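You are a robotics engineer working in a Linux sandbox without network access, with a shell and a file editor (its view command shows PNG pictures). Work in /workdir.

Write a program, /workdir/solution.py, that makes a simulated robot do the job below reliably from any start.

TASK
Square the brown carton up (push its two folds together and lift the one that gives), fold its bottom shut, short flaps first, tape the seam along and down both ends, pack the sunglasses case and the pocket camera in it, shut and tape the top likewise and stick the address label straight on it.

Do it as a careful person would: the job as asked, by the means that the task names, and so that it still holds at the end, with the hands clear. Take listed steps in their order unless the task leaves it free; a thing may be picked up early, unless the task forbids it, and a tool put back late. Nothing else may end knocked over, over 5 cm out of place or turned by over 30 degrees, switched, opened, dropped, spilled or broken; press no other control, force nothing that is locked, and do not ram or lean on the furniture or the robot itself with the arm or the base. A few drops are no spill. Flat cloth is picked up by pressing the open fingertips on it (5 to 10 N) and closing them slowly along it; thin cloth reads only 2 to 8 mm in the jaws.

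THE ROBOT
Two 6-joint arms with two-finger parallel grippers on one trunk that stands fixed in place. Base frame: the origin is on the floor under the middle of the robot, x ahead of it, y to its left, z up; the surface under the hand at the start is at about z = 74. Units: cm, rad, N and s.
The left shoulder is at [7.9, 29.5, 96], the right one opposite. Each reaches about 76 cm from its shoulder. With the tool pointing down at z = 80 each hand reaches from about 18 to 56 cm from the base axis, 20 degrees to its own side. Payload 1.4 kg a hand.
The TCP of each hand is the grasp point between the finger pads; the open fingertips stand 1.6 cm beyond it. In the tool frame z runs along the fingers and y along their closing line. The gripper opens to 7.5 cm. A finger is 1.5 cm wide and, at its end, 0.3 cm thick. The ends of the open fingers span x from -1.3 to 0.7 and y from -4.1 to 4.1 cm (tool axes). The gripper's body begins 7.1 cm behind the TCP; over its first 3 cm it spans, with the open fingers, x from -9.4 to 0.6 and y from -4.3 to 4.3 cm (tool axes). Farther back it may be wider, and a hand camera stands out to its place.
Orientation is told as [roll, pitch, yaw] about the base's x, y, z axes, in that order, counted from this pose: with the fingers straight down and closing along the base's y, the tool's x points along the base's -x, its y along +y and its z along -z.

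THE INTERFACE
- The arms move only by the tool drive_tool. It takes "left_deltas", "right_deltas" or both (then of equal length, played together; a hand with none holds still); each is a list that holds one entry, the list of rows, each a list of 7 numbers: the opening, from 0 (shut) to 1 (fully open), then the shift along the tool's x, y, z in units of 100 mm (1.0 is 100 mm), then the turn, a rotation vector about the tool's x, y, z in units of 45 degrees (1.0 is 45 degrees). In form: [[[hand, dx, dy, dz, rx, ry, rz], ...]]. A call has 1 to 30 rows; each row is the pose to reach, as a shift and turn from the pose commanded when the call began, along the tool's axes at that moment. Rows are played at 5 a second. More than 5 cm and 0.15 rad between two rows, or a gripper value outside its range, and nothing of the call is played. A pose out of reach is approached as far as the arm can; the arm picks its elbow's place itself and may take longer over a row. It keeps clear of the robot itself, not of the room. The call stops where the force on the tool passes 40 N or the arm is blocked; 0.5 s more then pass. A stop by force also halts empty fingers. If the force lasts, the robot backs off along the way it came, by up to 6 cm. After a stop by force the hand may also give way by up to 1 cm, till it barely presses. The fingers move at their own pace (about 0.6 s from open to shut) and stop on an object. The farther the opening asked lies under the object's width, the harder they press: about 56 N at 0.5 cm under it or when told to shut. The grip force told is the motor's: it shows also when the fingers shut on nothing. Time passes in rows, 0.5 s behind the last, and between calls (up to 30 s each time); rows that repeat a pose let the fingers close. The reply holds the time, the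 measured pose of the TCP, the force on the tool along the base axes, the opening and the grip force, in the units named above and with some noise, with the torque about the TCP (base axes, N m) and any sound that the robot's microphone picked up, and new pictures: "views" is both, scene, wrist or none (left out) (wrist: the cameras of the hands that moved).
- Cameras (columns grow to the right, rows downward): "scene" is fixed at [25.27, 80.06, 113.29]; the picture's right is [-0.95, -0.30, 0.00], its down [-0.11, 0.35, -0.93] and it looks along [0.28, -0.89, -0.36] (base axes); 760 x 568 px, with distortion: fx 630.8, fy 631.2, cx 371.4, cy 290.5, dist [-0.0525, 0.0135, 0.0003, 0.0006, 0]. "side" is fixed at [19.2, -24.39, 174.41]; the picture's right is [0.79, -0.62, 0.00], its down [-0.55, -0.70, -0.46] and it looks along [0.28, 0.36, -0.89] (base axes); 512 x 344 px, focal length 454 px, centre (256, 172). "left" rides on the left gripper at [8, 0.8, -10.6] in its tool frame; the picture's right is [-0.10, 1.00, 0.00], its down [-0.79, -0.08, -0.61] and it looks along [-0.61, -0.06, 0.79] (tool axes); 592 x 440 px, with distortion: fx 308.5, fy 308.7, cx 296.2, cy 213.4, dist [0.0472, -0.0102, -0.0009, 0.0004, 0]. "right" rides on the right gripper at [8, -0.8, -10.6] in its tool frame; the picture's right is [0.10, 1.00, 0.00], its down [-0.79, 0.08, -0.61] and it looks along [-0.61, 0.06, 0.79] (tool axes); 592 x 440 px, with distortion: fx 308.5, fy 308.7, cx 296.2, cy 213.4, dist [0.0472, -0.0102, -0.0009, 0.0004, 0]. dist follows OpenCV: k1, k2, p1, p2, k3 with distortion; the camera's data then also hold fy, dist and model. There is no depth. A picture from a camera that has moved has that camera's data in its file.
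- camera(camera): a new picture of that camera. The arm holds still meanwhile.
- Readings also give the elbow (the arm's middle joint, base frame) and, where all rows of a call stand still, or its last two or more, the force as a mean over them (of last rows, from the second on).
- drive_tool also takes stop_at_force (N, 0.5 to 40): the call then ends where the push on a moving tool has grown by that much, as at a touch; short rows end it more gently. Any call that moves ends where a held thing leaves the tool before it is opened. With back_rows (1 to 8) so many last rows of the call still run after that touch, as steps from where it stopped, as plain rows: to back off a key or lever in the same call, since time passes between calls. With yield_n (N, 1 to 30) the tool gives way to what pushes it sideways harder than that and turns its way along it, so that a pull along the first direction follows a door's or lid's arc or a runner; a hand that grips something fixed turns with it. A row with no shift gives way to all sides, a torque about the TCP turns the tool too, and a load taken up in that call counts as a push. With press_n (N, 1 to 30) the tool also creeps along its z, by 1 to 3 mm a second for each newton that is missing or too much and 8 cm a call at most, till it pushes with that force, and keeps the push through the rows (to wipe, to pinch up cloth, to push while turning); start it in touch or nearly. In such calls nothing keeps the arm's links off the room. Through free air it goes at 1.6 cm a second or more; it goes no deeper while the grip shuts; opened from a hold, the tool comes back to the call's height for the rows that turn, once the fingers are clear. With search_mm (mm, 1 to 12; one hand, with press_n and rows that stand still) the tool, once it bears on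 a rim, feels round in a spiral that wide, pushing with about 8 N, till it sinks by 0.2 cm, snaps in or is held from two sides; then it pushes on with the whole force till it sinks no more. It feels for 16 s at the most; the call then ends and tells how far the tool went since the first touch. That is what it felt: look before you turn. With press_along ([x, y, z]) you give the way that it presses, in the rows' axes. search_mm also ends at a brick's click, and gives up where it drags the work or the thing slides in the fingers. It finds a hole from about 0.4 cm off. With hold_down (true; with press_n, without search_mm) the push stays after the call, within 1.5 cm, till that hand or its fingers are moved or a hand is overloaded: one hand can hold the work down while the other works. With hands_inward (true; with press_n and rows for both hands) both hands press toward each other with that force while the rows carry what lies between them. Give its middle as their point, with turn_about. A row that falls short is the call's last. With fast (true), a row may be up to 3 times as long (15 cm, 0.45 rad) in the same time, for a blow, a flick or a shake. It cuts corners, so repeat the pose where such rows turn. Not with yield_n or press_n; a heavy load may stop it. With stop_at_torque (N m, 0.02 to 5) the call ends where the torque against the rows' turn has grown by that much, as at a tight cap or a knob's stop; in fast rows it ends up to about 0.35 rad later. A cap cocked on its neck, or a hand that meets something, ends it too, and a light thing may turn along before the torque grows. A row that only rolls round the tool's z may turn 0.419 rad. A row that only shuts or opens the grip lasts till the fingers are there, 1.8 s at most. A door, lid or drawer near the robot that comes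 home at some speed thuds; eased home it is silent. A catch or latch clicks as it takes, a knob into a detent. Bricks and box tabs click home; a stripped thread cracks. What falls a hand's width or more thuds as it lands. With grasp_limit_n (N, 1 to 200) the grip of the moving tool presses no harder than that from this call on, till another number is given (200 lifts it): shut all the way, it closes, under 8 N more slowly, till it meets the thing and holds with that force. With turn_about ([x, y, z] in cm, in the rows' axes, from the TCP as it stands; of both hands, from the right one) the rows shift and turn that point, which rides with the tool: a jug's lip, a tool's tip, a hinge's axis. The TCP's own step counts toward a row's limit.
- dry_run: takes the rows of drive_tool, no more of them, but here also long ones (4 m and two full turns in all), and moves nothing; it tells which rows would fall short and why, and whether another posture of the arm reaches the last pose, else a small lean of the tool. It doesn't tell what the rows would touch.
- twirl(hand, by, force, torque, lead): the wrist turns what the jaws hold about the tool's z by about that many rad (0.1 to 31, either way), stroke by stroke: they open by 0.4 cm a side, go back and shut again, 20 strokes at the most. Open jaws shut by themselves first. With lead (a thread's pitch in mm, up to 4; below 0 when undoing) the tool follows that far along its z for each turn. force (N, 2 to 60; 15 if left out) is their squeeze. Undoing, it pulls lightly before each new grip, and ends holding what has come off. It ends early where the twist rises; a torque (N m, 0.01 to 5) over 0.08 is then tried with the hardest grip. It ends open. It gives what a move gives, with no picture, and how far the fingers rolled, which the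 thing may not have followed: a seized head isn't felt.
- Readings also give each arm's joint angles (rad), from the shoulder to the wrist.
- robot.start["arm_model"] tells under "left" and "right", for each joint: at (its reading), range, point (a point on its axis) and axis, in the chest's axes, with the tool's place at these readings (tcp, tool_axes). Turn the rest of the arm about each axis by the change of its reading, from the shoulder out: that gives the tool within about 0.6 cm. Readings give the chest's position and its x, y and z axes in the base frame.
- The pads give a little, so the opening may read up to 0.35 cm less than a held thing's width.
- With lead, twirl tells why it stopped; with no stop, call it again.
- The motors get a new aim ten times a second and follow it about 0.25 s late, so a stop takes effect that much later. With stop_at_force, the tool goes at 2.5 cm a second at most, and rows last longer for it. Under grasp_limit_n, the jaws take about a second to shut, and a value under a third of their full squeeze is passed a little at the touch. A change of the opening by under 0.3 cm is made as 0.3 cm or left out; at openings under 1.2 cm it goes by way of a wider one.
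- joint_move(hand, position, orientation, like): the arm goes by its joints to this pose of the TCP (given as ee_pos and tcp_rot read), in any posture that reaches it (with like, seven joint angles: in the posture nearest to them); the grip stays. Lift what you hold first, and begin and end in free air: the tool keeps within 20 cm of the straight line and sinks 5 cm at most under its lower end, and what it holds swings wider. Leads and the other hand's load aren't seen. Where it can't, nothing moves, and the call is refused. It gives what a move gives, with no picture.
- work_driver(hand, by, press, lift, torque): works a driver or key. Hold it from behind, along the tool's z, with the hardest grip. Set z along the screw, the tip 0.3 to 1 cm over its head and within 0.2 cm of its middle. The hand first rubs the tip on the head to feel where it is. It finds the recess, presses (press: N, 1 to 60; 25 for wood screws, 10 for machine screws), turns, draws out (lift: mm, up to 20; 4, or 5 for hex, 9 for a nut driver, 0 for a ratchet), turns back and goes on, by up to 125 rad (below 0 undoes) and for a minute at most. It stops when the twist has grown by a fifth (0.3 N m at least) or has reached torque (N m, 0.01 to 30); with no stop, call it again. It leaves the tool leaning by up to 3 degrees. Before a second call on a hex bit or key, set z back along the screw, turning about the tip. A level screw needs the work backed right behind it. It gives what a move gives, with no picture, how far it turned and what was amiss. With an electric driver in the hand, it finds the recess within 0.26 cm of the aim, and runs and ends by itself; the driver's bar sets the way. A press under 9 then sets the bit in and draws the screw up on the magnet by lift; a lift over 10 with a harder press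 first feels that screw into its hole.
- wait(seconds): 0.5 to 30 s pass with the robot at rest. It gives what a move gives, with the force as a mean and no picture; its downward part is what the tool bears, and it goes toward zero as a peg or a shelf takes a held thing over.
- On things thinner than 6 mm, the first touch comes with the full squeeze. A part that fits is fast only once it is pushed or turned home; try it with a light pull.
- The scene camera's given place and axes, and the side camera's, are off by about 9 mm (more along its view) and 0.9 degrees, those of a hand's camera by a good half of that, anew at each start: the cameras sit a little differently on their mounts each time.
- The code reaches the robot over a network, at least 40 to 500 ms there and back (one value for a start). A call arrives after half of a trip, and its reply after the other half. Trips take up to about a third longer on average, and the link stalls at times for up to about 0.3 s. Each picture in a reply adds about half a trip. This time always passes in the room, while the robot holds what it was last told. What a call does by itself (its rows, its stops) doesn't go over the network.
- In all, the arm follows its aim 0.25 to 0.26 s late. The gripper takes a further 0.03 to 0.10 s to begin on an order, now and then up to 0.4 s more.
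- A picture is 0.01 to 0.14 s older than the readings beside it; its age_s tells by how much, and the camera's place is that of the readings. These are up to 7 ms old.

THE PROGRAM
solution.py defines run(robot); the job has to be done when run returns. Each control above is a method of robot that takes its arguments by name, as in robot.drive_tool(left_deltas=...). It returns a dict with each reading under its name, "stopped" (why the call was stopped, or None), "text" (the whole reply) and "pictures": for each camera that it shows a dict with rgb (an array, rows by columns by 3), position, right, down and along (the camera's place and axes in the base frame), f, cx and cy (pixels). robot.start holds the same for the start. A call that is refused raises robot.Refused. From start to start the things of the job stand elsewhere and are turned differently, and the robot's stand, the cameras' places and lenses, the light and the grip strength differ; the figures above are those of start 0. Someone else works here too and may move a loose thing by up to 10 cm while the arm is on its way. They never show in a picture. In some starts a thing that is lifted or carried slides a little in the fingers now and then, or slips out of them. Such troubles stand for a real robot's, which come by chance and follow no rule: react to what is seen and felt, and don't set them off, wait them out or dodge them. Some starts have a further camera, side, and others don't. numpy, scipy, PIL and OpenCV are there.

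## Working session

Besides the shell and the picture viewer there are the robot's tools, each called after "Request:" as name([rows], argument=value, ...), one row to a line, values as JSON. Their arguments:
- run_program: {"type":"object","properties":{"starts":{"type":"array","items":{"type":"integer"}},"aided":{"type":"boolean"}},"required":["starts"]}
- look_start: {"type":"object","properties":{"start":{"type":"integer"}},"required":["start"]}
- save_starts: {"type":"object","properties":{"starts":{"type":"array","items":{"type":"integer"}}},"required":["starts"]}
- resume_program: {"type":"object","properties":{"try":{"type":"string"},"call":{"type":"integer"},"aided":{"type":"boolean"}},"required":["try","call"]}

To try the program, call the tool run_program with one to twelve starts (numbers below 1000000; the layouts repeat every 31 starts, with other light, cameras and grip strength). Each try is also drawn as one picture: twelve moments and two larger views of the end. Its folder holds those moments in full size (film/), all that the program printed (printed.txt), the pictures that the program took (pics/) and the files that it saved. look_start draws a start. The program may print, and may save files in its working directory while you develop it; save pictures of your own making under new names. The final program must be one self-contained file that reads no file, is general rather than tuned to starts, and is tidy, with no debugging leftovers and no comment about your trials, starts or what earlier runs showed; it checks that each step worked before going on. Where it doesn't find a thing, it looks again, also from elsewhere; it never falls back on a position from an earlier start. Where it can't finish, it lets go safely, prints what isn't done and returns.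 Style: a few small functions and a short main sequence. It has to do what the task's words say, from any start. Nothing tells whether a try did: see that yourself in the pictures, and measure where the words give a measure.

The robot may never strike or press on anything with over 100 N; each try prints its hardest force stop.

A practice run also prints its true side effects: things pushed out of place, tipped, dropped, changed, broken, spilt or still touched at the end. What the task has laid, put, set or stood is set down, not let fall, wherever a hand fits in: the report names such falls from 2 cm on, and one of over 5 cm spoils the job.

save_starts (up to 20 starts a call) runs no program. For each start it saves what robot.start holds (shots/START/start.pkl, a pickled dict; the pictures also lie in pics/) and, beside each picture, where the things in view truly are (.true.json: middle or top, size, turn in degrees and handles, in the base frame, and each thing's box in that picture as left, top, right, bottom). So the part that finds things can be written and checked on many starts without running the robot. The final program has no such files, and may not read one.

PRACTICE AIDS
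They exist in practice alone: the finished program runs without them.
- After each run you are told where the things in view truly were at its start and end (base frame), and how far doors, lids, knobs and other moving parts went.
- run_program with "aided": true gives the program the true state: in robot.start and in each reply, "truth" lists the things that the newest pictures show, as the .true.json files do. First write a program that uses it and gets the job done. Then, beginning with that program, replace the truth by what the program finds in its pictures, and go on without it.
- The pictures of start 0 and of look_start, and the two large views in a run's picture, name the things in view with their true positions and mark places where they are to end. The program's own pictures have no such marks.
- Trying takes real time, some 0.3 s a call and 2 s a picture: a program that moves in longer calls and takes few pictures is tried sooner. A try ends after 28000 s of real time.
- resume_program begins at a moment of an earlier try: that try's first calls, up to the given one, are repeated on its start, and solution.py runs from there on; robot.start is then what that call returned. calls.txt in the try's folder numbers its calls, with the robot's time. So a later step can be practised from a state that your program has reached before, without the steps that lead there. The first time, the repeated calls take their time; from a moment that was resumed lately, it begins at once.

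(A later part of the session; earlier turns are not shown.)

```bash
cd /workdir && cat src/c_steps.py src/g_main.py
```

```text
# ---------------------------------------------------------------- making up the carton

def rest_way(hand, swing=-40, lean=22):
    """Where a hand waits: swung in, with its camera on the work, or swung out of the other's way."""
    azimuth = swing * hand.side
    return Way(shoulder(hand.side) + turn(Z, azimuth) @ vec(22, 0, 2 + 0.4 * lean), tool(azimuth, lean), WIDE)


def resting(hand):
    return norm(hand.way.p - rest_way(hand).p) < 1


def above(hand, way, height):
    """A way raised to a height, and leaning out or in as far as the arm's reach needs there."""
    way = way.shifted(max(0, height - way.p[2]) * Z).pushing(ZERO)
    axis = turn(Z, hand.joints(way)[0][0]) @ -Y
    options = [(way._replace(R=turn(axis, angle) @ way.R),) for angle in sorted(range(-40, 70, 5), key=abs)]
    return easiest(options, lambda raised: hand.ease([raised]))[0]


def withdraw(job, *hands, height=103):
    job.rig.move({hand: above(hand, hand.way, height) for hand in hands}, grasp_limit_n=FULL_GRIP)
    job.rig.travel({hand: rest_way(hand) for hand in job.rig.hands if hand in hands or hand.aside})
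    for hand in job.rig.hands:
        hand.aside = False


def approach(job, goals, height=103):
    """Bring hands over their goals and down to them, a resting hand making room."""
    plans = {hand: above(hand, way, height) for hand, way in goals.items()}
    for hand in job.rig.hands:
        hand.aside = hand not in goals and (hand.aside or resting(hand))
        if hand.aside:
            plans[hand] = rest_way(hand, 15)
    job.rig.travel(plans)
    job.rig.move(goals, hold=1, steer=0.8)


def get_clear(job):
    """Take the hands off whatever they touch or pinch, and back to where they rest."""
    busy = [hand for hand in job.rig.hands if not resting(hand)]
    for hand in busy:
        hand.back_off(ZERO)
        hand.set_jaws(min(hand.opening + 2.5, WIDE))
    for hand in busy:
        if hand.p[2] < 99:
            hand.back_off(2 * Z - 2 * hand.R[:, 2])
    if busy:
        withdraw(job, *busy)


def attempt(job, step, *arguments):
    """Do a step. Where it goes wrong, get clear and begin it anew, with a new look."""
    for tries_left in (3, 2, 1, 0):
        try:
            return step(job, *arguments)
        except Trouble as trouble:
            print(f"{step.__name__}: {trouble}")
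            job.note("TROUBLE")
            for _ in range(2):
                with contextlib.suppress(Trouble):
                    get_clear(job)
            if not tries_left:
                raise


def fold_way(hand, flat, x, lean, out, inset=0.0, higher=0.0):
    """The jaws so far open that, with the outer fingertip on the table, the inner one is level with a fold's crease."""
    fold, height = (LONG / 2, 0.42) if hand.side > 0 else (-LONG / 2 - SHORT, 0.6 + higher)
    spread = height / (sind(lean) * cosd(out))
    p = flat.at(x, fold + hand.side * (spread / 2 * cosd(lean) - inset), height / 2 + 0.15)
    return Way(p, flat.R @ turn(Y, -out) @ turn(X, -hand.side * lean) @ DOWN, spread - 0.6)


def fold_path(angle):
    """How far the right fingertip has gone with its fold when the carton is open by an angle."""
    return 13.3 * vec(0, 1 - cosd(angle), max(0, sind(angle) - 0.035))


def fold_ways(job, flat, higher=0.0):
    """Places on the two folds for the hands, and how easily they get there, clear of what stands beside the carton."""
    def ease(hand, way):
        high = way.shifted(flat.R @ fold_path(60)) if hand.side < 0 else way
        return hand.ease([way.shifted(0.9 * hand.side * flat.R[:, 1]), high], job.blocks())
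    postures = {job.rig.left: ((19, 10), (14, 10), (19, 0)), job.rig.right: ((19, 10), (19, 0))}
    ways = {hand: easiest([(fold_way(hand, flat, 0, lean, out, higher=higher),) for lean, out in options], functools.partial(ease, hand))[0]
            for hand, options in postures.items()}
    return ways, min(itertools.starmap(ease, ways.items()))


def make_room(job):
    """Slide the flat carton, if need be, to where both hands get at its folds."""
    flat = job.carton

    def ease(place):
        return min(fold_ways(job, place)[1], job.room_around(place.moved(y=-SHORT / 2), (HIGH / 2 + FLAP, (LONG + SHORT) / 2)) / 0.6,
                   (place.p[0] - job.edge - 6 - 17 * abs(sind(place.yaw))) / 2, (25 - abs(place.yaw)) / 10)

    def pressing(hand, x, out):
        return [fold_way(hand, place, x, 19, out, 5).shifted(0.7 * Z) for place in (flat, goal)]
    shifts = sorted(itertools.product(range(-14, 5, 2), range(-7, 8), (0, 0.5, 1)), key=lambda shift: norm(shift * vec(1, 1, flat.yaw / 4)))
    goal, = easiest([(level(*flat.p + vec(dx, dy, 0), flat.yaw * (1 - share)),) for dx, dy, share in shifts], ease)
    job.note("room", ease(flat), ease(goal), goal.p - flat.p, goal.yaw - flat.yaw)
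    if ease(goal) < ease(flat) + 0.4:
        return
    paths = {hand: easiest([(pressing(hand, x, out),) for x in (0, -3) for out in (10, 0, 20, 30)], hand.ease)[0] for hand in job.rig.hands}
    approach(job, {hand: start.shifted(2.5 * Z) for hand, (start, _) in paths.items()}, 92)
    for k in (0, 1, 1):
        job.rig.move({hand: path[k].pushing(-5 * Z) for hand, path in paths.items()}, step=0.7, hold=2, steer=0.8 * k)
    job.rig.move({hand: end.shifted(2.5 * Z) for hand, (_, end) in paths.items()}, step=1.5)
    withdraw(job, *job.rig.hands)
    job.carton = goal
    job.find_lying([2])


def meet_folds(job, higher):
    """Come down beside the folds and slide in against them. Tells the ways there, unless a finger has landed on something."""
    rig, tube = job.rig, job.carton
    across, ways = tube.R[:, 1], fold_ways(job, tube, higher)[0]
    approach(job, {hand: way.shifted(1.1 * hand.side * across + 2.5 * Z) for hand, way in ways.items()}, 92)
    for gap, inward in ((1.1, 0), (0, 4)):
        rig.move({hand: way.shifted(gap * hand.side * across).pushing(-4 * Z - inward * hand.side * across) for hand, way in ways.items()}, step=0.5, hold=2)
        job.note("meet")
    apart = norm(rig.left.p - rig.right.p) - norm(ways[rig.left].p - ways[rig.right].p)
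    if abs(apart) < 1.5 and all(hand.p[2] < way.p[2] + 0.55 for hand, way in ways.items()):
        return [way._replace(p=hand.p) for hand, way in ways.items()]


def open_fold(job, low, fold, force):
    """Push the folds together and lift the right one. If it does not give, lower it again. Tells whether the finger slid off."""
    rig, left, right = job.rig, job.rig.left, job.rig.right

    def push(angle, newtons):
        """Tells how much nearer the fingertips are than on the flat carton."""
        top = fold.shifted(job.carton.R @ fold_path(angle))
        line = newtons * unit(top.p - low.p)
        rig.move({left: low.pushing(line * (1, 1, 0) - 4 * Z), right: top.pushing(-line)}, step=0.7, hold=1)
        job.note("push", angle, newtons, norm(low.p - fold.p) - norm(left.p - right.p))
        return norm(low.p - fold.p) - norm(left.p - right.p)
    for angle, newtons, least, most in [(0, 9, -1, 2.5), (10, 14, -1, 3), (10, force, -1, 4), (20, force, -1, 4), (28, 19, -1, 4), (40, 11, 1.5, 4), (52, 7, 2, 7)]:
        nearer = push(angle, newtons)
        if nearer < least and not MOCK:
            push(10, 3)
        if not least < nearer < most and not MOCK:
            break
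    right.back_off(-(0.5 + 0.5 * (right.p[2] - TABLE)) * job.carton.R[:, 1])
    job.note("let go")
    return nearer >= most


def foot_way(job, tube, lean):
    """The left fingertips at the foot of the left wall, leaning away from it, and how easily they get there."""
    def ease(way):
        return job.rig.left.ease([way, way.shifted(lean / 25 * tube.R[:, 1])], job.blocks())
    way, = easiest([(Way(tube.at(0, LONG / 2 + 0.4, 0.4), tube.R @ turn(Y, -out) @ turn(X, -lean) @ DOWN, 0),) for out in (10, 0, 20)], ease)
    return way, ease(way)


def corner_way(tube, angle, spread=4.5):
    """The right jaws astride the opened carton's upper right edge."""
    lean = np.interp(angle, (20, 60), (19, 31))
    corner = vec(0, -LONG / 2 - BOARD - SHORT * cosd(angle), 2 * BOARD + SHORT * sind(angle))
    lower_tip = corner + spread * sind(lean) * vec(0, np.tan(np.radians(min(lean, 90 - angle))), -1)
    return Way(tube.at(*lower_tip + spread / 2 * turn(X, lean) @ Y), tube.R @ turn(Y, -12) @ turn(X, lean) @ DOWN, spread)


def crease_walls(job):
    """Slide the opened carton away from the tape gun and bend its walls past square, so that they spring back to it."""
    rig, left, right, tube = job.rig, job.rig.left, job.rig.right, job.carton
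    across, sliding_at = tube.R[:, 1], max(55, job.opened + 8)

    def ease(slide):
        return min(foot_way(job, tube.moved(y=-slide), 48)[1], right.ease([corner_way(tube.moved(y=-slide), angle) for angle in (90, 110, 135)]))

    def squeeze(angle, slide, lean):
        foot, corner = foot_way(job, tube.moved(y=-slide), lean)[0], corner_way(tube.moved(y=-slide), angle)
        diagonal = tube.R @ vec(0, LONG + SHORT * cosd(angle), -SHORT * sind(angle))
        push = diagonal * min(5 + 3 * (angle - job.opened), 50) / (LONG * SHORT * sind(angle))
        return {left: foot.pushing(-push * (1, 1, 0)), right: corner.pushing(push)}
    slide, = easiest([(slide,) for slide in range(13)], ease)
    lean = 19 if slide else 48
    start = {hand: way.pushing(ZERO).shifted(1.5 * hand.side * across) for hand, way in squeeze(job.opened, 0, lean).items()}
    approach(job, {hand: way.shifted(3 * Z) for hand, way in start.items()}, 96)
    rig.move({left: start[left], right: start[right].shifted(0.5 * Z)}, step=1)
    steps = [(angle, 0, lean) for angle in np.arange(job.opened, sliding_at, 10)]
    steps += [(sliding_at, slide * k / 3, 6) for k in range(4) if slide]    # upright, the fingertips do not dig into the table
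    for step in steps + [(angle, slide, 48) for angle in np.linspace(sliding_at, 104, 6)]:
        rig.settle(squeeze(*step), within=0.8, tries=2, firmly=True, step=1)
        job.note("crease", *step)
    job.carton, left.bias, right.bias = tube.moved(y=-slide), ZERO, ZERO
    right.move(right.way.pushing(2 * across - 12 * Z), hold=1)
    job.note("steep")
    left.move(above(left, foot_way(job, job.carton, 25)[0].shifted(10 * across), TABLE + 15))
    job.note("left gone")
    right.move(*(corner_way(job.carton, angle).pushing(-10 * Z) for angle in (120, 135)), step=0.7)
    rig.call("wait", seconds=20)
    job.note("pressed")
    right.move(*(corner_way(job.carton, angle).pushing(-force * Z) for angle, force in ((115, 3), (95, 0))), step=1)
    job.note("released")


def square_up(job):
    angles, higher = (2, 14, 28, 42, 58, 74, 90), 0.0
    job.find_lying(angles)
    for force in (23, 25, 27, 29, 30, 30):
        if job.opened > 8:
            crease_walls(job)
        else:
            make_room(job)
            if ways := meet_folds(job, higher):
                higher += -0.1 if open_fold(job, *ways, force) else 0.06
        job.rig.move({hand: hand.way.pushing(ZERO).shifted(4 * Z + hand.side * job.carton.R[:, 1]) for hand in job.rig.hands}, step=1)
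        withdraw(job, *job.rig.hands)
        job.opened = 90
        job.find_lying(angles)
        if job.opened > 80:
            return
    raise Trouble("the carton did not open")


def flap_grip(spot, lean, along=0.0, tilt=90.0):
    """The far long flap of an upright carton (tilt 90), or the upper one of a lying carton (0), in the jaws."""
    R = spot.R @ turn(Y, tilt - 90)
    return Way(spot.p + R @ vec(SHORT / 2 + BOARD / 2, along, HIGH / 2 + FLAP - 3), R @ tool(90, lean))


def stand_up(job, spot, foot):
    """Take the lying carton by its upper flap and stand it on a spot. foot: its lower end's length."""
    hand, tube = job.rig.right, job.find_lying([job.opened], foot)
    middle = tube.moved(0, -SHORT * cosd(job.opened), SHORT * (sind(job.opened) - 0.5) + BOARD)

    def path(lean, along, first):
        ways = [flap_grip(middle, lean, along, 0)._replace(R=flap_grip(middle, lean, along, first).R)]
        for tilt in np.linspace(first, 90, 5):
            share = (tilt - first) / (90 - first)
            x, y, _ = middle.p + share * (spot.p - middle.p)
            z = TABLE + (HIGH / 2 + foot) * sind(tilt) + (SHORT / 2 + BOARD) * cosd(tilt) + 2 * min(1, 4 * share)
            ways.append(flap_grip(level(x, y, z, tube.yaw + share * (spot.yaw - tube.yaw)), lean, along, tilt))
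        ways[1] = ways[1]._replace(p=ways[0].p + 3.5 * Z)
        return [ways[0].shifted(-5 * ways[0].R[:, 2])] + ways
    options = [(lean, along, first) for first in (15, 25, 35) for lean in (40, 30, 50, 60) for along in (0, -3, 3)]
    before, start, lifted, *ways = path(*easiest(options, lambda *option: hand.ease(path(*option))))
    approach(job, {hand: before.jaws(5.5)})
    hand.move(start, step=2, hold=1)
    job.note("at flap")
    hand.move(start.jaws(1.8), lifted.jaws(0), step=1, hold=3, grasp_limit_n=25)
    job.note("pinched")
    expect(hand.holds(BOARD, 0.25), "the flap is not in the jaws")
    hand.move(*ways, step=2.5, hold=1, steer=0.8)
    job.note("upright")
    hand.move(ways[-1].shifted(-2.3 * Z), step=1, hold=1)
    hand.set_jaws(3)
    hand.move(hand.way.shifted(-5 * hand.way.R[:, 2]))
    withdraw(job, hand)
    job.carton = spot.moved(z=foot + HIGH)
    job.find_upright()


def bend_flap(job, k, angle):
    """Pinch the left, right, far or near flap and bend it in by an angle, which breaks its crease."""
    box, end = job.find_upright(), (1, -1, -1, 1)[k]
    frame, half = (box, LONG / 2) if k < 2 else (box.turned(90), SHORT / 2)

    def way(bent, reach, lean, out):
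        return Way(frame.at(0, end * half) + frame.R @ turn(X, end * bent) @ vec(-1.5, 0, reach), frame.R @ turn(X, end * lean) @ tool(0, out))

    def path(out):
        bends = [(bent, 4.5, bent) for bent in (*np.linspace(27, angle, 4), angle - 27)]
        return [way(*place, out) for place in ((0, 10, 22), (0, 4.5, 15), (12, 4.5, 15), *bends, (angle - 29, 11, angle - 29))]
    options = [(hand, out) for out in (28, 20, 36, 10) for hand in job.rig.hands[::-end if k < 2 else -1]]
    hand, out = easiest(options, lambda hand, out: hand.ease(path(out), job.blocks()))
    over, down, pinch, *bend, back, free = path(out)
    approach(job, {hand: over.jaws(4.5)})
    hand.move(down, step=2, hold=1)
    hand.move(pinch.jaws(0), hold=3, grasp_limit_n=20)
    job.note("pinched", hand.name, out, hand.ease(path(out), job.blocks()))
    expect(hand.holds(0.5, 0.4), "the flap is not in the jaws")
    hand.move(*bend, hold=1)
    job.note("bent")
    hand.move(back)
    hand.set_jaws(3)
    hand.move(free)
    withdraw(job, hand)
    job.flaps[k] = angle - 34


def on_flap(hinge, inward, angle, reach, force, gap=0.6):
    """The point on the outer face of a flap that is folded by an angle, and a push against it there."""
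    along, outward = cosd(angle) * Z + sind(angle) * inward, sind(angle) * Z - cosd(angle) * inward
    return hinge + reach * along + gap * outward, -force * outward


def fold_short_flaps(job):
    """Bend them in between the long flaps, which keeps the carton square, and press them down till they stay."""
    job.find_upright()
    for k in (0, 1):
        if job.flaps[k] < 15:
            bend_flap(job, k, 62)
    rig, box = job.rig, job.find_upright()

    def ways(angle, reach, force, gap=0.6, lean=None):
        plans = {}
        for hand in rig.hands:
            p, push = on_flap(box.at(0, hand.side * LONG / 2), -hand.side * box.R[:, 1], angle, reach, force, gap)
            plans[hand] = Way(p, box.R @ tool(-90 * hand.side, lean or 48 - angle / 10), 4.5, push)
        return plans
    approach(job, ways(10, 5.5, 0, 3.5))
    for angle in range(20, 131, 10):
        rig.move(ways(angle, np.interp(angle, (40, 100), (5.5, 4.8)), np.interp(angle, (25, 60, 130), (0, 2.5, 3.5))), step=1, steer=0.5, firmly=True)
        job.note("flaps")
    rig.move(ways(140, 4.8, 6), step=1)
    rig.call("wait", seconds=30)
    job.note("pressed")
    for plans in (ways(100, 4.8, 0, lean=34), ways(45, 4.8, 0, 2, 34), ways(10, 9, 0, 2, 34)):
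        rig.move(plans, step=1.5)
    withdraw(job, *rig.hands)
    job.flaps[:2] = 86
    job.find_upright()
    expect(job.flaps[:2].min() > 70, "the short flaps did not stay down")


def drag_to(job, spot, near_enough=1.5):
    """Slide the open carton to a spot by one of its long flaps."""
    hand, box = job.rig.right, job.find_upright()
    goal = spot.moved(z=box.p[2] - TABLE)
    if box.near(goal, near_enough, 7):
        return

    def path(back, lean):
        start, end = (flap_grip(frame.moved(-back, 0, -HIGH / 2), lean, -2) for frame in (box, goal))
        return [start.shifted(5 * Z), start, end.shifted(0.2 * Z), end.shifted(5 * Z)]
    options = itertools.product((0, SHORT + BOARD), (35, 45, 55, 25, 15))
    over, start, end, free = path(*easiest(options, lambda *option: hand.ease(path(*option))))
    approach(job, {hand: over.jaws(5)})
    hand.move(start, step=2, hold=1)
    hand.set_jaws(0, grasp_limit_n=20)
    expect(hand.holds(0.5, 0.4), "the flap is not in the jaws")
    hand.move(end, step=2, hold=1)
    hand.set_jaws(3.5)
    hand.move(free)
    withdraw(job, hand)
    job.carton = goal
    expect(job.find_upright().near(goal, 3, 10), "the carton did not get to its place")


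def seam_gapes(view, box):
    """Whether the carton's dark inside shows between the long flaps."""
    light = sample(view.light, view.project(np.array([box.at(x, y) for x in np.arange(-3.5, 3.6, 0.25) for y in np.arange(-2, 6.1, 0.5)])))
    return np.mean(light < np.percentile(light, 70) - 1) > 0.07


def look_along_seam(job):
    """From the seam's line, the right hand sees best where it runs and how the long flaps stand. Tells the view."""
    hand, box = job.rig.right, job.carton
    hand.aside = False
    job.rig.travel({hand: above(hand, Way(box.at(0, -12, 16), box.R @ tool(90, 30), WIDE), 0)})
    view, = take_views(job.rig, [hand])
    angles, slack = ((5, 52), CARTON_SLACK) if seam_gapes(view, box) else ((90,), (4, 1, 1, 1, 1))
    shapes = [(0, 88, 88, *pair) for pair in itertools.product(angles, repeat=2)]
    box, shape, share = locate(carton_parts, box, [view], 4, (-8, -4, 0, 4, 8), shapes, slack)
    job.seen("seam", box, shape, share, [view], carton_parts)
    expect(share > 0.45, "the carton is not where it stood")
    job.carton, job.flaps[2:] = box, shape[3:]
    return view


def fold_long_flaps(job):
    """Bend each by itself, so that they give alike, and press them down together."""
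    drag_to(job, job.tape_spot)
    for k in (2, 3):
        if job.flaps[k] < 36:
            bend_flap(job, k, 43)
    rig, box = job.rig, job.find_upright()
    axes = {rig.left: box.R @ tool(0, 50), rig.right: box.R @ tool(125, 50, -20)}

    def ways(angle, reach, force, gap=0.6):
        plans = {}
        for hand in rig.hands:
            hinge = box.at(-hand.side * SHORT / 2, hand.side * np.interp(angle, (68, 92), (0, 1.5)), BOARD / 2)
            p, push = on_flap(hinge, hand.side * box.R[:, 0], angle, reach, force, gap)
            plans[hand] = Way(p, axes[hand], 0, push)
        return plans
    approach(job, ways(0, 5.5, 0, 3.5))
    for angle in range(0, 85, 7):
        rig.settle(ways(angle, 5.5, 0.28 * min(angle, 11 + 0.28 * angle)), within=0.3, tries=4, firmly=True, step=1)
        job.note("flaps", angle, rig.left.bias, rig.right.bias)
    rig.move(ways(92, 5.5, 11), step=1)
    rig.call("wait", seconds=30)
    job.note("pressed")
    for plans in (ways(70, 5.5, 2), ways(50, 6, 0, 1), ways(40, 8, 0, 3)):
        rig.move(plans, step=1.5)
    withdraw(job, *rig.hands)
    job.flaps[2:] = 53
    job.find_upright()
    look_along_seam(job)
    expect(job.flaps[2:].min() > 36, "the long flaps sprang open again")


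def on_short_wall(hand, middle, R, force=0.0, gap=0.0):
    inward = -hand.side * middle.R[:, 1]
    return Way(middle.p - (LONG / 2 + BOARD + gap) * inward, R, 0, force * inward)


def carry_between(job, places, axes, force):
    """Clamp the carton's short walls between two fingertips and take the point midway through the places."""
    rig, gap = job.rig, 0.0

    def held(k, **options):
        return {hand: on_short_wall(hand, places[k], axes[hand][k], **options) for hand in rig.hands}
    approach(job, held(0, gap=2.8))
    for _ in range(2):
        rig.move(held(0, force=force, gap=gap), step=1, hold=2)
        gap += (norm(rig.left.p - rig.right.p) - norm(rig.left.way.p - rig.right.way.p)) / 2
        job.note("held", gap)
    expect(abs(gap - 0.4) < 1.2, "the carton is not between the fingertips")
    for k in range(1, len(places)):
        rig.move(held(k, force=force, gap=gap), step=1.2, hold=1, steer=0.4)
        job.note("carried")
    rig.move(held(-1, gap=2.8), step=1)
    withdraw(job, *rig.hands)


def slide_carton(job, spot):
    """Slide the shut carton to a spot, between both hands."""
    start = job.find_upright().moved(z=-HIGH / 2)
    places = [level(x, y, start.p[2], yaw) for x, y, yaw in np.linspace((*start.p[:2], start.yaw), (*spot.p[:2], spot.yaw), 5)]

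    def ease(hand, R):
        return min(hand.ease([on_short_wall(hand, place, R, gap=gap) for gap in (1.5, 2.8)], [(place, CARTON)]) for place in places[::4])
    axes = {hand: [max((tool(-azimuth * hand.side, lean, roll) for azimuth in (60, 75, 90, 105) for lean in (35, 45, 55) for roll in range(-90, 91, 30)),
                       key=lambda R: ease(hand, R))] * len(places) for hand in job.rig.hands}
    carry_between(job, places, axes, 3)
    job.carton = places[-1].moved(z=HIGH / 2)
    expect(job.find_upright().near(places[-1], 5, 12), "the carton did not get to its place")


def lay_on_side(job):
    """Lift the carton by its near side, so that it swings over, and lay it down with its open end toward the robot."""
    start, hands = job.find_upright().moved(-4.5, 0, -HIGH / 2 - 1), job.rig.hands
    shares, heights = (0, 0.2, 0.45, 0.75, 1, 1, 1), TABLE + vec(start.p[2] - TABLE, 13.5, 16, 18, 18.5, 14.5, 11.6)

    def plan(dx, dy):
        end = job.spot.at(dx, dy)
        places = [level(*(start.p + share * (end - start.p))[:2], z, (1 - share) * start.yaw) for share, z in zip(shares, heights)]

        def rolled(hand, lean):
            return [turn(Y, 60 * share - lean) @ turn(X, -45 * hand.side) @ DOWN for share in shares]

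        def ease(hand, axes):
            return hand.ease([on_short_wall(hand, place, R, gap=2.8) for place, R in zip(places, axes)], job.blocks())
        axes = {hand: easiest([(rolled(hand, lean),) for lean in (50, 60, 40, 68)], lambda axes: ease(hand, axes))[0] for hand in hands}
        return places, axes, min(ease(hand, axes[hand]) for hand in hands)
    places, axes, _ = easiest((plan(dx, dy) for dy in (3, 0, 7, 11) for dx in (7, 4, 1)), lambda places, axes, ease: ease)
    carry_between(job, places, axes, 7)
    job.carton, job.flaps = level(*(places[-1].p + X)[:2], TABLE, 0), np.zeros(4)
    job.find_lying([90], 0.5)


# ---------------------------------------------------------------- the job

def open_carton(job):
    attempt(job, survey)
    attempt(job, square_up)


def fold_flaps(job):
    attempt(job, fold_short_flaps)
    attempt(job, fold_long_flaps)


def shut_bottom(job):
    attempt(job, stand_up, job.spot, FLAP)
    fold_flaps(job)


def tape_bottom(job):
    attempt(job, turn_gun)
    attempt(job, tape_seam)


def fill_carton(job):
    attempt(job, slide_carton, job.spot.moved(4, 2))
    attempt(job, lay_on_side)
    attempt(job, stand_up, job.spot, 0.5)
    attempt(job, drag_to, packing_spot(job))
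    attempt(job, pack_case)
    attempt(job, pack_camera)


def shut_top(job):
    attempt(job, drag_to, job.spot, 3)
    fold_flaps(job)


def tape_top(job):
    attempt(job, tape_seam)
    attempt(job, return_gun)


def stick_label(job):
    attempt(job, make_way_for_label)
    attempt(job, place_label)
    attempt(job, press_label)


def run(robot):
    job = Job(robot)
    stages = [open_carton, shut_bottom, tape_bottom, fill_carton, shut_top, tape_top, stick_label]
    for k, stage in enumerate(stages):
        try:
            stage(job)
        except Trouble:
            print("Not done:", ", ".join(left.__name__.replace("_", " ") for left in stages[k:]))
            return
    print("The carton is packed, taped and labelled.")
```

```bash
cd /workdir && cat src/f_label.py src/e_packing.py
```

```text
# ---------------------------------------------------------------- the label

OFF_SEAM = 2.3    # from the seam to the label's middle


class Pinch(NamedTuple):
    """How the jaws hold the label's end: turned from end-on toward a side, and sloping along it and across it."""
    turned: float
    roll: float
    pitch: float
    twist: float

    @property
    def point(self):
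        return vec(-4.4 - 0.55 * sind(self.turned) ** 2, -2 * sind(self.turned), 0)

    def way(self, label):
        return Way(label.at(*self.point) + 0.1 * Z, label.R @ turn(Y, self.pitch) @ tool(self.turned, 90 - self.twist, self.roll), 0)

    def reaching(self, label):
        """The open jaws before the label, and round its end."""
        way = self.way(label).shifted(-0.3 * Z).jaws(3.2)
        return way.shifted(-3.5 * way.R[:, 2] * (1, 1, 0)), way

    def hanging(self, way):
        """The label as it hangs from the jaws."""
        R = way.R @ tool(self.turned, 90, self.roll).T
        return Frame(way.p + R @ (BENDS_AT * X - self.point), R @ turn(Y, SAG)).moved(-BENDS_AT)

    def resting_on(self, label):
        """The shut jaws, as high as their slope lifts the end of a label that lies flat."""
        way = self.way(label)
        held = self.hanging(way)
        return way.shifted((label.p[2] - min(held.at(BENDS_AT, y)[2] for y in (-LABEL_WIDTH / 2, LABEL_WIDTH / 2))) * Z)


def pinches_in_reach(job, label):
    """The hands and pinches that get at the label on its feeder, those first that bend it least, and how easily they do."""
    def ease(hand, pinch):
        before, way = pinch.reaching(label)
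        reach = min(hand.joints(w)[1] for w in (before, way, way.shifted(3 * Z))) / 6
        return min(reach, clearance(hand.balls(way), job.blocks("label")) / 0.3, clearance(hand.balls(before), [DECK, TABLE_TOP]))

    def awkwardness(option):
        hand, pinch = option
        return np.degrees(np.arccos(abs(pinch.way(label).R[2, 1]))) + abs(pinch.turned) / 2 + 20 * (hand.side > 0)
    pinches = itertools.starmap(Pinch, itertools.product(np.linspace(-105, 105, 29), (-90, 90), (15, 25), (0, 8, 16)))
    options = [(*option, ease(*option)) for option in sorted(itertools.product(job.rig.hands, pinches), key=awkwardness)]
    enough = min(0.5, max(option[2] for option in options))
    return [option for option in options if option[2] >= enough]


def label_plan(pinches, label, box):
    """The hand and pinch to take the label with, its goal on the carton, the pinch there, and how easy all that is."""
    carton = [(box.moved(z=-HIGH / 2 - 0.3), CARTON)]

    @functools.cache
    def laying(hand, turned, roll):
        def ease(goal, pinch):
            way = pinch.resting_on(goal)
            return min(hand.joints(way.shifted(8 * Z))[1] / 8, hand.ease([way], carton) / 0.7, 1.5 - pinch.twist / 40)
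        goals = [Frame(box.at(x, 0, 0.45), box.R @ turn(Z, -90 * hand.side)) for x in (OFF_SEAM, -OFF_SEAM)]
        option = easiest([(goal, Pinch(turned, roll, pitch, twist)) for twist in (0, 10, 20, 30) for pitch in (25, 35, 15) for goal in goals], ease)
        return *option, ease(*option)

    def ease(hand, pinch, at_feeder):
        arm = np.vstack([part(way) for way in pinch.reaching(label) for part in (hand.balls, hand.forearm)])
        return min(at_feeder, clearance(arm, carton) / 1.5, laying(hand, *pinch[:2])[2])
    hand, pinch, at_feeder = easiest(pinches, ease)
    return hand, pinch, *laying(hand, *pinch[:2])[:2], ease(hand, pinch, at_feeder)


def make_way_for_label(job):
    """Slide the carton aside if it stands in the way of the arm that has to fetch the label."""
    box, pinches = job.find_upright(), pinches_in_reach(job, job.feeder)

    def ease(place):
        if place is not box and not (job.is_free(place.moved(z=TABLE - place.p[2]), 10, 2.5) and place.p[0] < job.leaflet.p[0] - 18):
            return -100
        return label_plan(pinches, job.feeder, place)[-1] / (0.6 if place is box else 1)
    shifts = sorted(itertools.product((0, 3, 6, 9), range(0, 25, 4), (0, 20, 40)), key=lambda shift: norm(vec(*shift) / (1, 1, 4)))
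    place, = easiest([(box,)] + [(Frame(box.p + (dx, dy, 0), box.R).turned(angle),) for dx, dy, angle in shifts[1:]], ease)
    job.note("way", place.p - box.p, place.yaw, ease(place))
    if place is not box:
        slide_carton(job, place)


def take_label(job, hand, pinch, label):
    before, way = pinch.reaching(label)
    approach(job, {hand: before}, 96)
    hand.settle(before)
    job.snap(hand.name)
    hand.move(way, step=1, hold=1, steer=0.5)
    job.note("at label", job.lab())
    shut = pinch.resting_on(label)
    hand.move(shut.jaws(0), step=0.5, hold=4, grasp_limit_n=20)
    job.note("pinched", job.lab())
    hand.move(shut.shifted(3 * Z), above(hand, shut, 99), step=1.5)
    job.note("lifted", job.lab())


def facing_way(hand, thing, clear_of):
    """A pose whose camera looks at a flat thing as squarely as the arm allows."""
    way = functools.partial(viewing_way, thing.p)

    def ease(*option):
        return min(hand.ease([way(*option)]), gap_between(hand.balls(way(*option)), clear_of) / 5, way(*option).p[2] - 96)
    options = itertools.product(range(0, 360, 20), (30, 42, 54), (36, 30))
    return way(*easiest(sorted(options, key=lambda option: tool(*option[:2])[:, 2] @ thing.R[:, 2]), ease))


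def lay_label(job, hand, pinch, goal):
    """Line the hanging label up by the other hand's camera, set its far end down, and lower the rest."""
    hover = pinch.way(goal)
    hover = hover.shifted((goal.p[2] + 3 - corners_of(label_parts(pinch.hanging(hover)))[:, 2].min()) * Z)
    job.rig.travel({hand: above(hand, hover, 99)})
    hand.settle(hover)
    job.rig.travel({hand.other: facing_way(hand.other, pinch.hanging(hover), hand.balls(hover))})
    label = job.find_hanging_label(hand.other, pinch.hanging(hover))
    straighten = turn(Z, goal.yaw - heading(label.R @ turn(Y, -SAG) @ X))    # it lies down in line with the end that is held
    from_bend = straighten @ (hover.p - label.at(BENDS_AT)) + LABEL_WIDTH / 2 * abs(label.R[2, 1]) * Z
    ways = [Way(goal.at(LABEL_LENGTH / 2) + (BENDS_AT - LABEL_LENGTH / 2) * goal.R @ turn(Y, slope) @ X + from_bend, straighten @ hover.R)
            for slope in np.linspace(pinch.pitch + SAG, 1, 5)]
    job.note("hanging", job.lab(), heading(straighten[:, 0]))
    hand.settle(ways[0].shifted(2 * Z))
    job.label = goal
    for way in ways:
        hand.move(way, step=1, hold=1, steer=0.5)
        job.note("lay", job.lab())


def dab(hand, way):
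    hand.move(way.shifted(2 * Z), hold=1, steer=0.8)
    hand.move(way.pushing(-7 * Z), step=1, hold=3)


def dabbing_ways(hand, point):
    outward = heading(point - shoulder(hand.side))
    return [(hand, Way(point, tool(outward + aside, lean), 0)) for lean in (20, 35, 50) for aside in (0, 30, -30, 60, -60)]


def let_go_of_label(job, holder, goal):
    """Pin the label's far end with the other hand, and take the jaws off it."""
    point = goal.at(3.8) + 2 * holder.way.R[:, 2] @ goal.R[:, 1] * goal.R[:, 1]
    leaving = holder.way.shifted(-3 * unit(holder.way.R[:, 2] * (1, 1, 0))).jaws(1.2)
    away = [(above(holder, leaving.shifted(-share * (4 * leaving.R[:, 2] + 5 * goal.R[:, 0])), 97),) for share in (1, 0.5, 0)]

    def ease(hand, way):
        return min(gap_between(hand.balls(way), holder.balls(holder.way)) / 3, hand.ease([way, way.shifted(4 * Z)]))
    hand, way = easiest(dabbing_ways(holder.other, point), ease)
    job.rig.travel({hand: above(hand, way.shifted(-8 * way.R[:, 2]), 96)})
    dab(hand, way)
    job.note("pressed", job.lab())
    holder.set_jaws(1.2)
    holder.move(leaving, step=0.7, hold=1)
    job.note("let go", job.lab())
    holder.move(*easiest(away, lambda way: holder.ease([way])))
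    job.rig.travel({holder: rest_way(holder, 15)})
    holder.aside = True
    hand.move(way.shifted(2 * Z))
    withdraw(job, hand)


def place_label(job):
    if job.label is None:
        label, box = job.find_loose("label"), job.find_upright()
        hand, taking, goal, laying, _ = label_plan(pinches_in_reach(job, label), label, box)
        job.note("plan", hand.name, *taking, _, *laying[2:], round(box.local(goal.p)[0]))
        take_label(job, hand, taking, label)
        lay_label(job, hand, laying, goal)
        let_go_of_label(job, hand, goal)


def press_label(job):
    """Press the label on all over, and see that it sits straight."""
    points = [job.label.at(along, across) for along, across in itertools.product((3.8, 0, -3.8), (-2.2, 2.2))]
    options = [option for hand in job.rig.hands for option in dabbing_ways(hand, job.label.p)]
    hand, way = easiest(sorted(options, key=lambda option: option[1].R[2, 2].round(2)),
                        lambda hand, way: hand.ease([way._replace(p=point + 2 * Z) for point in points]))
    approach(job, {hand: way._replace(p=points[0] + 2 * Z)}, 96)
    for point in points:
        dab(hand, way._replace(p=point))
        hand.move(way._replace(p=point + 2 * Z))
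    job.note("dabbed", job.lab())
    withdraw(job, hand)
    box = job.find_upright()
    job.label = job.find("label", label_parts, job.label, job.rig.hands, span=4)[0]
    expect(abs(wrap(job.label.yaw - box.yaw, 90)) < 10 and norm(job.label.p - box.p) < 5, "the label does not sit straight on the carton")


# ---------------------------------------------------------------- packing

PACKING_TILT = -13    # lifts the hand's camera clear of the short flap
GRIP_HEIGHT = 0.9    # of the fingertips over the item's underside


def item_grip(job, name, item, blocks):
    """A deep, square grip across an item, near to the hand's tilt in the carton, and how easily the hand gets there."""
    hand = job.rig.right

    def way(flip, lean, sideways, along, higher):
        R = item.R @ turn(Y, sideways) @ tool(flip, lean)
        height = GRIP_HEIGHT + higher - SIZES[name][2] / 2 + abs(sideways) / 25
        return Way(item.at(0, -along * sind(flip) * SIZES[name][1], height) + abs(sideways) / 50 * R[:, 2], R, WIDE)

    def ease(flip, lean, sideways, along, higher):
        grip = way(flip, lean, sideways, along, higher)
        reach = hand.joints(grip.shifted(3 * Z))[1] / 3
        if reach < 0:
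            return reach - 10
        balls = hand.balls(grip)
        room = clearance(np.vstack([balls + (0, 0, up, 0) for up in (0.3, 2, 4, 6)]), blocks)
        return min(reach, room / 0.5, 1.5 - abs(sideways) / 16 - higher)
    options = itertools.product((90, -90), (PACKING_TILT, -5, 3), (0, -8, 8, -16, 16), (0.1, 0.22, 0), (0, 0.4))
    option = easiest(sorted(options, key=lambda option: 2 * option[1] + abs(option[2])), ease)
    return way(*option), ease(*option)


def handy_place(job, name, blocks):
    """The nearest place that an item can be slid to, and gripped at."""
    item, half = job.loose[name], SIZES[name] / 2 - 0.5
    rim = np.vstack([beads(item.at(x, -half[1]), item.at(x, half[1]), 0.5, 6) for x in (-half[0], half[0])])

    def overhang(shift):
        return max(abs(job.tray.local(item.p + shift)[:2]) - TRAY[:2]) if item.p[2] - half[2] > TRAY_TOP else -10

    def ease(shift):
        room = min(clearance(rim + np.r_[share * shift, 0], blocks) for share in (0.3, 0.6, 1))
        if room < min(1, clearance(rim, blocks)) or overhang(shift) > max(-2, overhang(ZERO)):
            return -100
        return item_grip(job, name, Frame(item.p + shift, item.R), blocks)[1] / (1 if shift.any() else 0.6)
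    shifts = [item.R @ (x, y, 0) for x, y in itertools.product(np.arange(-15, 16, 2.5), (0, -3, 3, -6, 6, -9, 9))]
    return Frame(item.p + easiest([(shift,) for shift in sorted(shifts, key=norm)], ease)[0], item.R)


def slide_item(job, name, place, blocks):
    """Press the fingertips on an item, behind its middle so that it does not tip, and draw it along as far as they stay on it."""
    hand, item = job.rig.right, job.loose[name]
    forward = unit(place.p - item.p)
    points = np.linspace(item.p, place.p, int(norm(place.p - item.p) / 3) + 2) + SIZES[name][2] / 2 * Z - 0.7 * forward

    def path(aside, roll):
        tools = [tool(heading(item.p - shoulder(hand.side)) + aside, lean, roll) for lean in range(10, 56, 5)]
        ways = [easiest([(Way(p, R, 0),) for R in tools], lambda way: hand.ease([way.shifted(-Z)], blocks))[0] for p in points]
        return [ways[0].shifted(1.5 * Z - back * ways[0].R[:, 2]) for back in (7, 1)] + ways
    over, near, *ways = path(*easiest(itertools.product((0, 15, -15, 30, -30), (0, -90, 90)), lambda *option: hand.ease(path(*option), blocks)))
    job.note("slide", name, item.local(place.p), hand.ease([over, near, *ways], blocks), ways[0].R[:, 2], ways[0].R[:, 0], ways[-1].R[:, 2])
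    approach(job, {hand: over}, 98)
    hand.settle(near)
    for way in [ways[0].pushing(-9 * Z), *(way.pushing(3 * forward - 9 * Z) for way in ways[1:])]:
        hand.move(way, step=1, hold=1)
        job.note("slid", job.where(name))
        if norm(hand.miss(firmly=True)) > 2:
            break
    hand.back_off(5 * Z - 3 * hand.R[:, 2])
    withdraw(job, hand)


def with_flaps_up(box):
    return box.moved(z=(FLAP - HIGH) / 2), CARTON + (1, 1, FLAP / 2 + 0.5)


def in_carton(box, x, height, lean, grip=0.0):
    """The fingertips over the carton's floor, with the wrist leaning back from the far wall."""
    return Way(box.at(x, 2, BOARD + height - HIGH), box.R @ turn(Y, -lean) @ tool(-90, PACKING_TILT), grip)


def packing_spot(job):
    """The free place nearest to the work spot where the right hand gets at the items and fits down into the carton."""
    hand = job.rig.right
    grips = [item_grip(job, name, handy_place(job, name, blocks), blocks)[0]
             for name, blocks in (("case", job.blocks("case")), ("camera", job.blocks("case", "camera")))]

    def ease(spot):
        if not job.is_free(spot, 4.5, 1.5):
            return -100
        box = spot.moved(z=HIGH + BOARD)
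        ways = [in_carton(box, *way) for way in ((0.5, 1.5, 9), (0.5, 8, 8), (3.3, 1, 15), (5, 5.5, 18), (-1.2, 2.5, 6))]
        return min(*(hand.joints(way)[1] / 4 for way in ways), *(max(0.7, clearance(hand.balls(grip), [with_flaps_up(box)]) / 0.5) for grip in grips))
    shifts = sorted(itertools.product((2, 0, -2, -4, -6), range(10, -12, -2), (25, 35, 45, 55)), key=lambda shift: norm((shift - vec(0, 0, 35)) / (1, 1, 4)))
    spot, = easiest([(level(*job.spot.at(dx, dy), yaw),) for dx, dy, yaw in shifts], ease)
    job.note("spot", spot.p - job.spot.p, spot.yaw, ease(spot))
    return spot


def grip_item(job, name):
    """Take an item in the jaws, first sliding it to where it can be gripped. Tells the grip."""
    hand, blocks = job.rig.right, [*job.blocks(name), with_flaps_up(job.carton)]
    for slides_left in (3, 2, 1, 0):
        item, place = job.find_loose(name), handy_place(job, name, blocks)
        if place.near(item, 1, 1) or not slides_left:
            break
        slide_item(job, name, place, blocks)
        job.loose[name] = place
    grip, ease = item_grip(job, name, item, blocks)
    job.note("grip", name, ease, item.local(grip.p), item.R.T @ grip.R[:, 2])
    expect(ease > -0.5, f"the hand does not get at the {name}")
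    approach(job, {hand: above(hand, grip, grip.p[2] + 8)}, 98)
    grip = grip.shifted(job.last_look(hand, name, item).p - item.p)
    hand.settle(grip.shifted(3.5 * Z))
    for up in (1.3, 0):
        hand.move(grip.shifted(up * Z), step=1.2, hold=1, steer=0.3)
        job.note("round", job.where(name))
        expect(norm(hand.miss()) < 1.2, f"the fingers did not get round the {name}")
    hand.set_jaws(0, grasp_limit_n=30)
    job.note("gripped", job.where(name))
    expect(hand.holds(SIZES[name][0], 0.6) or hand.holds(SIZES[name][2], 1.1), f"the {name} is not in the jaws")
    return grip.jaws(0)


def way_into_carton(hand, box):
    return [*(above(hand, in_carton(box, 0.5, 10, 8), TABLE + HIGH + up) for up in (FLAP + 7, 4)), in_carton(box, 0.7, 8, 8)]


def lower_item(job, name, x, lean):
    """Bring an item down to the carton's floor, holding it so lightly at the end that it lies down level."""
    hand, (over, *ways) = job.rig.right, way_into_carton(job.rig.right, job.carton)
    job.rig.travel({hand: over})
    hand.settle(over)
    job.note("over")
    for way, squeeze in zip(ways + [in_carton(job.carton, x, GRIP_HEIGHT + up, lean) for up in (4.4, 1.4, 0.2)], (30, 30, 30, 30, 7)):
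        hand.move(way, step=1.2, hold=2, steer=0.3, grasp_limit_n=squeeze)
        job.note("down", job.where(name))
        expect(hand.miss()[2] > -2.2, f"the {name} did not go down into the carton")


def leave_carton(job):
    hand = job.rig.right
    hand.move(*(way.jaws(None) for way in way_into_carton(hand, job.carton)[::-1] if way.p[2] > hand.p[2] - 1), step=2)


def lay_back(job, grip):
    hand = job.rig.right
    job.rig.travel({hand: above(hand, grip, 98)})
    hand.move(above(hand, grip, grip.p[2] + 8), grip.shifted(3 * Z), grip, step=2, hold=1)


def fallen(job, name, grip):
    """Where to look for an item that has slipped out of the jaws."""
    hand = job.rig.right
    return job.resting_at(name, level(*hand.p, job.loose[name].yaw + heading(hand.R[:, 1]) - heading(grip.R[:, 1])))


def pack(job, name, x, lean):
    """Set an item down on the carton's floor. If it does not get there, lay it back."""
    hand, box = job.rig.right, job.find_upright()
    grip, width = grip_item(job, name), hand.opening
    try:
        hand.move(grip.shifted(3 * Z), above(hand, grip, grip.p[2] + 8), above(hand, grip, 98), step=2.5)
        lower_item(job, name, x, lean)
    except Trouble:
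        over_carton = (abs(box.local(hand.p)) < CARTON)[:2].all()
        if hand.holds(width, 1):
            if over_carton:
                leave_carton(job)
            lay_back(job, grip)
            raise
        if not over_carton:
            job.loose[name] = fallen(job, name, grip)
            raise
    hand.set_jaws(min(width, SIZES[name][0]) + 0.7)
    del job.loose[name]
    job.note("released", job.where(name))
    hand.move(in_carton(box, x, max(5.5, hand.p[2] - TABLE), lean, None), step=2)
    hand.set_jaws(2, grasp_limit_n=FULL_GRIP)
    leave_carton(job)
    withdraw(job, hand)


def pack_case(job):
    if "case" in job.loose:
        pack(job, "case", 0.5, 10)


def draw_case_aside(job):
    """Draw the case to the near wall, to make room for the camera."""
    hand, box = job.rig.right, job.find_upright()
    over, *ways = way_into_carton(hand, box)
    approach(job, {hand: over}, 98)
    places = ((1.5, 5.5, 10), (4.8, 5.5, 20), (4.8, 2.5, 20), (-1.2, 2.5, 6), (-0.5, 5.5, 6))
    hand.move(*ways, *(in_carton(box, *place) for place in places), step=1.2)
    job.note("slid", job.where("case"))
    leave_carton(job)
    withdraw(job, hand)


def pack_camera(job):
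    if "camera" in job.loose:
        draw_case_aside(job)
        pack(job, "camera", 3.3, 17)
```

```bash
cd /workdir && cat dev/labs.py; python3 dev/labs.py 077 078 079 08; cat dev/x9.py
```

```text
import glob,re,sys
rows=[]
for d in sorted(sum((glob.glob(f'/workdir/runs/{p}*') for p in sys.argv[1:]),[])):
    try: s=open(d+'/out.txt').read()
    except: continue
    p=re.findall(r'plan (\w+) (\S+) (\S+) (\S+) (\S+) \S+ (\S+) (\S+) (\S+)',s); h=re.findall(r'\] hanging \[.*?\] y(\S+) t(\S+) \[.*?\] (\S+)',s); e=re.findall(r'dabbed \[.*?\] y(\S+) .*C\[.*?\]y(-?\d+)',s)
    sh=re.findall(r'seen hanging \[.*?\] \S+ (\[.*?\] q\d+)',s); sl=re.findall(r'seen label .*\](\S+)',s); sc=re.findall(r'seen carton .*\](\S+)\n.*plan',s)
    if p and h and e:
        err=(float(e[-1][0])-float(e[-1][1])+45)%90-45; st=float(h[-1][2])
        rows.append((p[-1][0][0],float(p[-1][1]),f"{d.split('/')[-1].replace('start',''):8} {' '.join(p[-1]):30} t{h[-1][1]} str{st:5.1f} err{err:3.0f} raw{err-st:5.1f} {sh[-1]} {sl[0]} {sc[-1:]}"))
for r in sorted(rows): print(r[2])
077_84   left 52.5 90 15 16 25 0 -2     t40 str -5.7 err -2 raw  3.7 [-0. 1. -0. -9. 6. -1.] q75 0 ['1']
077_85   left 67.5 90 15 0 25 0 -2      t40 str -0.3 err  1 raw  1.3 [0. -0. 0. -4. -4. -3.] q59 1 ['1']
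077_67   left 82.5 90 25 16 25 10 2     t44 str -2.1 err  3 raw  5.1 [-0. -0. 0. 1. 0. -2.] q57 1 ['1']
077_87   left 90 90 15 16 25 20 2       t47 str -7.3 err -1 raw  6.3 [-0. -0. 0. -1. -5. -2.] q66 1 ['1']
078_93   right -105 -90 15 16 25 10 -2  t41 str  8.8 err  9 raw  0.2 [1. -1. 1. 7. 0. -0. 16.] q82 1 ['4']
079_93   right -105 -90 15 16 25 10 -2  t41 str -1.6 err -1 raw  0.6 [1. -1. 0. 5. 1. 3. 11.] q82 1 ['1']
077_71   right -97.5 -90 15 16 25 10 -2 t42 str  1.8 err  8 raw  6.2 [-2. -0. 0. 6. -6. 7.] q45 1 ['2']
078_102  right -97.5 -90 15 16 25 10 -2 t41 str -3.5 err 10 raw 13.5 [1. 1. 0. 6. 4. 14. 13.] q69 1 ['3']
080_102  right -97.5 -90 15 16 25 10 -2 t42 str -4.3 err  0 raw  4.3 [1. 0. 0. 4. 2. 5. 14.] q71 1 ['3']
078_111  right -22.5 -90 15 0 25 0 2    t39 str -1.2 err  1 raw  2.2 [0. 0. 0. -1. 2. 0. 12.] q62 -1 ['1']
077_78   right -7.5 -90 15 0 25 0 2     t39 str  0.7 err  1 raw  0.3 [0. -0. 0. 1. 0. 0.] q39 0 ['1']
077_75   right 0 -90 15 0 25 0 2        t39 str -0.7 err -1 raw -0.3 [1. -0. 0. -3. 5. -2.] q70 -0 ['-1']
078_100  right 0 90 15 0 25 0 2         t39 str -0.3 err  0 raw  0.3 [0. 0. -0. -2. 2. -1. 12.] q68 -0 ['0']
078_101  right 0 -90 15 0 25 0 2        t39 str -0.7 err -1 raw -0.3 [0. 0. -0. -2. 0. -0. 16.] q77 1 ['1']
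078_105  right 0 90 15 0 25 0 2         t39 str -0.7 err  0 raw  0.7 [-0. 0. -0. -2. 1. -0. 13.] q64 -0 ['0']
078_94   right 0 90 15 8 25 0 2         t39 str -0.1 err  1 raw  1.1 [0. 0. -0. -2. 2. -1. 12.] q79 -0 ['1']
078_95   right 0 -90 15 8 25 0 2        t39 str -1.2 err -1 raw  0.2 [0. 0. 0. -3. 0. -1. 12.] q68 -0 ['1']
078_96   right 0 90 15 0 25 0 2         t39 str  0.4 err -1 raw -1.4 [-1. 0. 0. -1. 3. -2. 14.] q74 1 ['-0']
078_97   right 0 -90 15 0 25 0 2        t39 str  0.4 err  1 raw  0.6 [0. 0. 0. -2. 2. -2. 13.] q79 -0 ['1']
078_99   right 0 -90 25 0 25 0 2        t40 str  0.6 err  1 raw  0.4 [-0. -0. -0. -2. 3. -2. 13.] q71 0 ['1']
077_88   right 15 90 15 0 25 0 2        t39 str  0.5 err  1 raw  0.5 [0. -0. 0. -1. 1. -1.] q48 -0 ['1']
077_73   right 22.5 90 15 8 25 0 2      t39 str  0.2 err  1 raw  0.8 [0. -0. 0. -1. 2. -1.] q74 -0 ['0']
STEPS = [(survey,), (square_up,), (stand_up, 'job.spot', 'FLAP'), (fold_short_flaps,), (lambda job: 0,), (fold_long_flaps,), (turn_gun,), (tape_seam,),
         (slide_carton, 'job.spot.moved(4, 2)'), (lay_on_side,), (stand_up, 'job.spot', '0.5'), (drag_to, 'packing_spot(job)'), (pack_case,), (pack_camera,), (drag_to, 'job.spot', '3'), (fold_short_flaps,),
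         (lambda job: 0,), (fold_long_flaps,), (tape_seam,), (return_gun,), (make_way_for_label,), (place_label,), (press_label,)]
def experiment(job):
    while job.done < (UNTIL or len(STEPS)):
        f, *a = STEPS[job.done]; job.done += 1; a = [eval(x, globals(), dict(job=job)) for x in a]
        attempt(job, f, *a)
        job.note('== ' + f.__name__)
```

```bash
cd /workdir && dev/mk x9.py && tail -12 solution.py | cut -c1-200 && df -h /workdir | tail -1
```

```text
    try: experiment(job)
    except Exception: print(' | '.join(traceback.format_exc().split('\n')[-7:][::-1]))
def step(job, f, *a):
    f(job, *a); job.note('== ' + f.__name__)
STEPS = [(survey,), (square_up,), (stand_up, 'job.spot', 'FLAP'), (fold_short_flaps,), (lambda job: 0,), (fold_long_flaps,), (turn_gun,), (tape_seam,),
         (slide_carton, 'job.spot.moved(4, 2)'), (lay_on_side,), (stand_up, 'job.spot', '0.5'), (drag_to, 'packing_spot(job)'), (pack_case,), (pack_camera,), (drag_to, 'job.spot', '3'), (fold_short_fl
         (lambda job: 0,), (fold_long_flaps,), (tape_seam,), (return_gun,), (make_way_for_label,), (place_label,), (press_label,)]
def experiment(job):
    while job.done < (UNTIL or len(STEPS)):
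        f, *a = STEPS[job.done]; job.done += 1; a = [eval(x, globals(), dict(job=job)) for x in a]
        attempt(job, f, *a)
        job.note('== ' + f.__name__)
/dev/vda        252G  7.3G   74G   9% /
```

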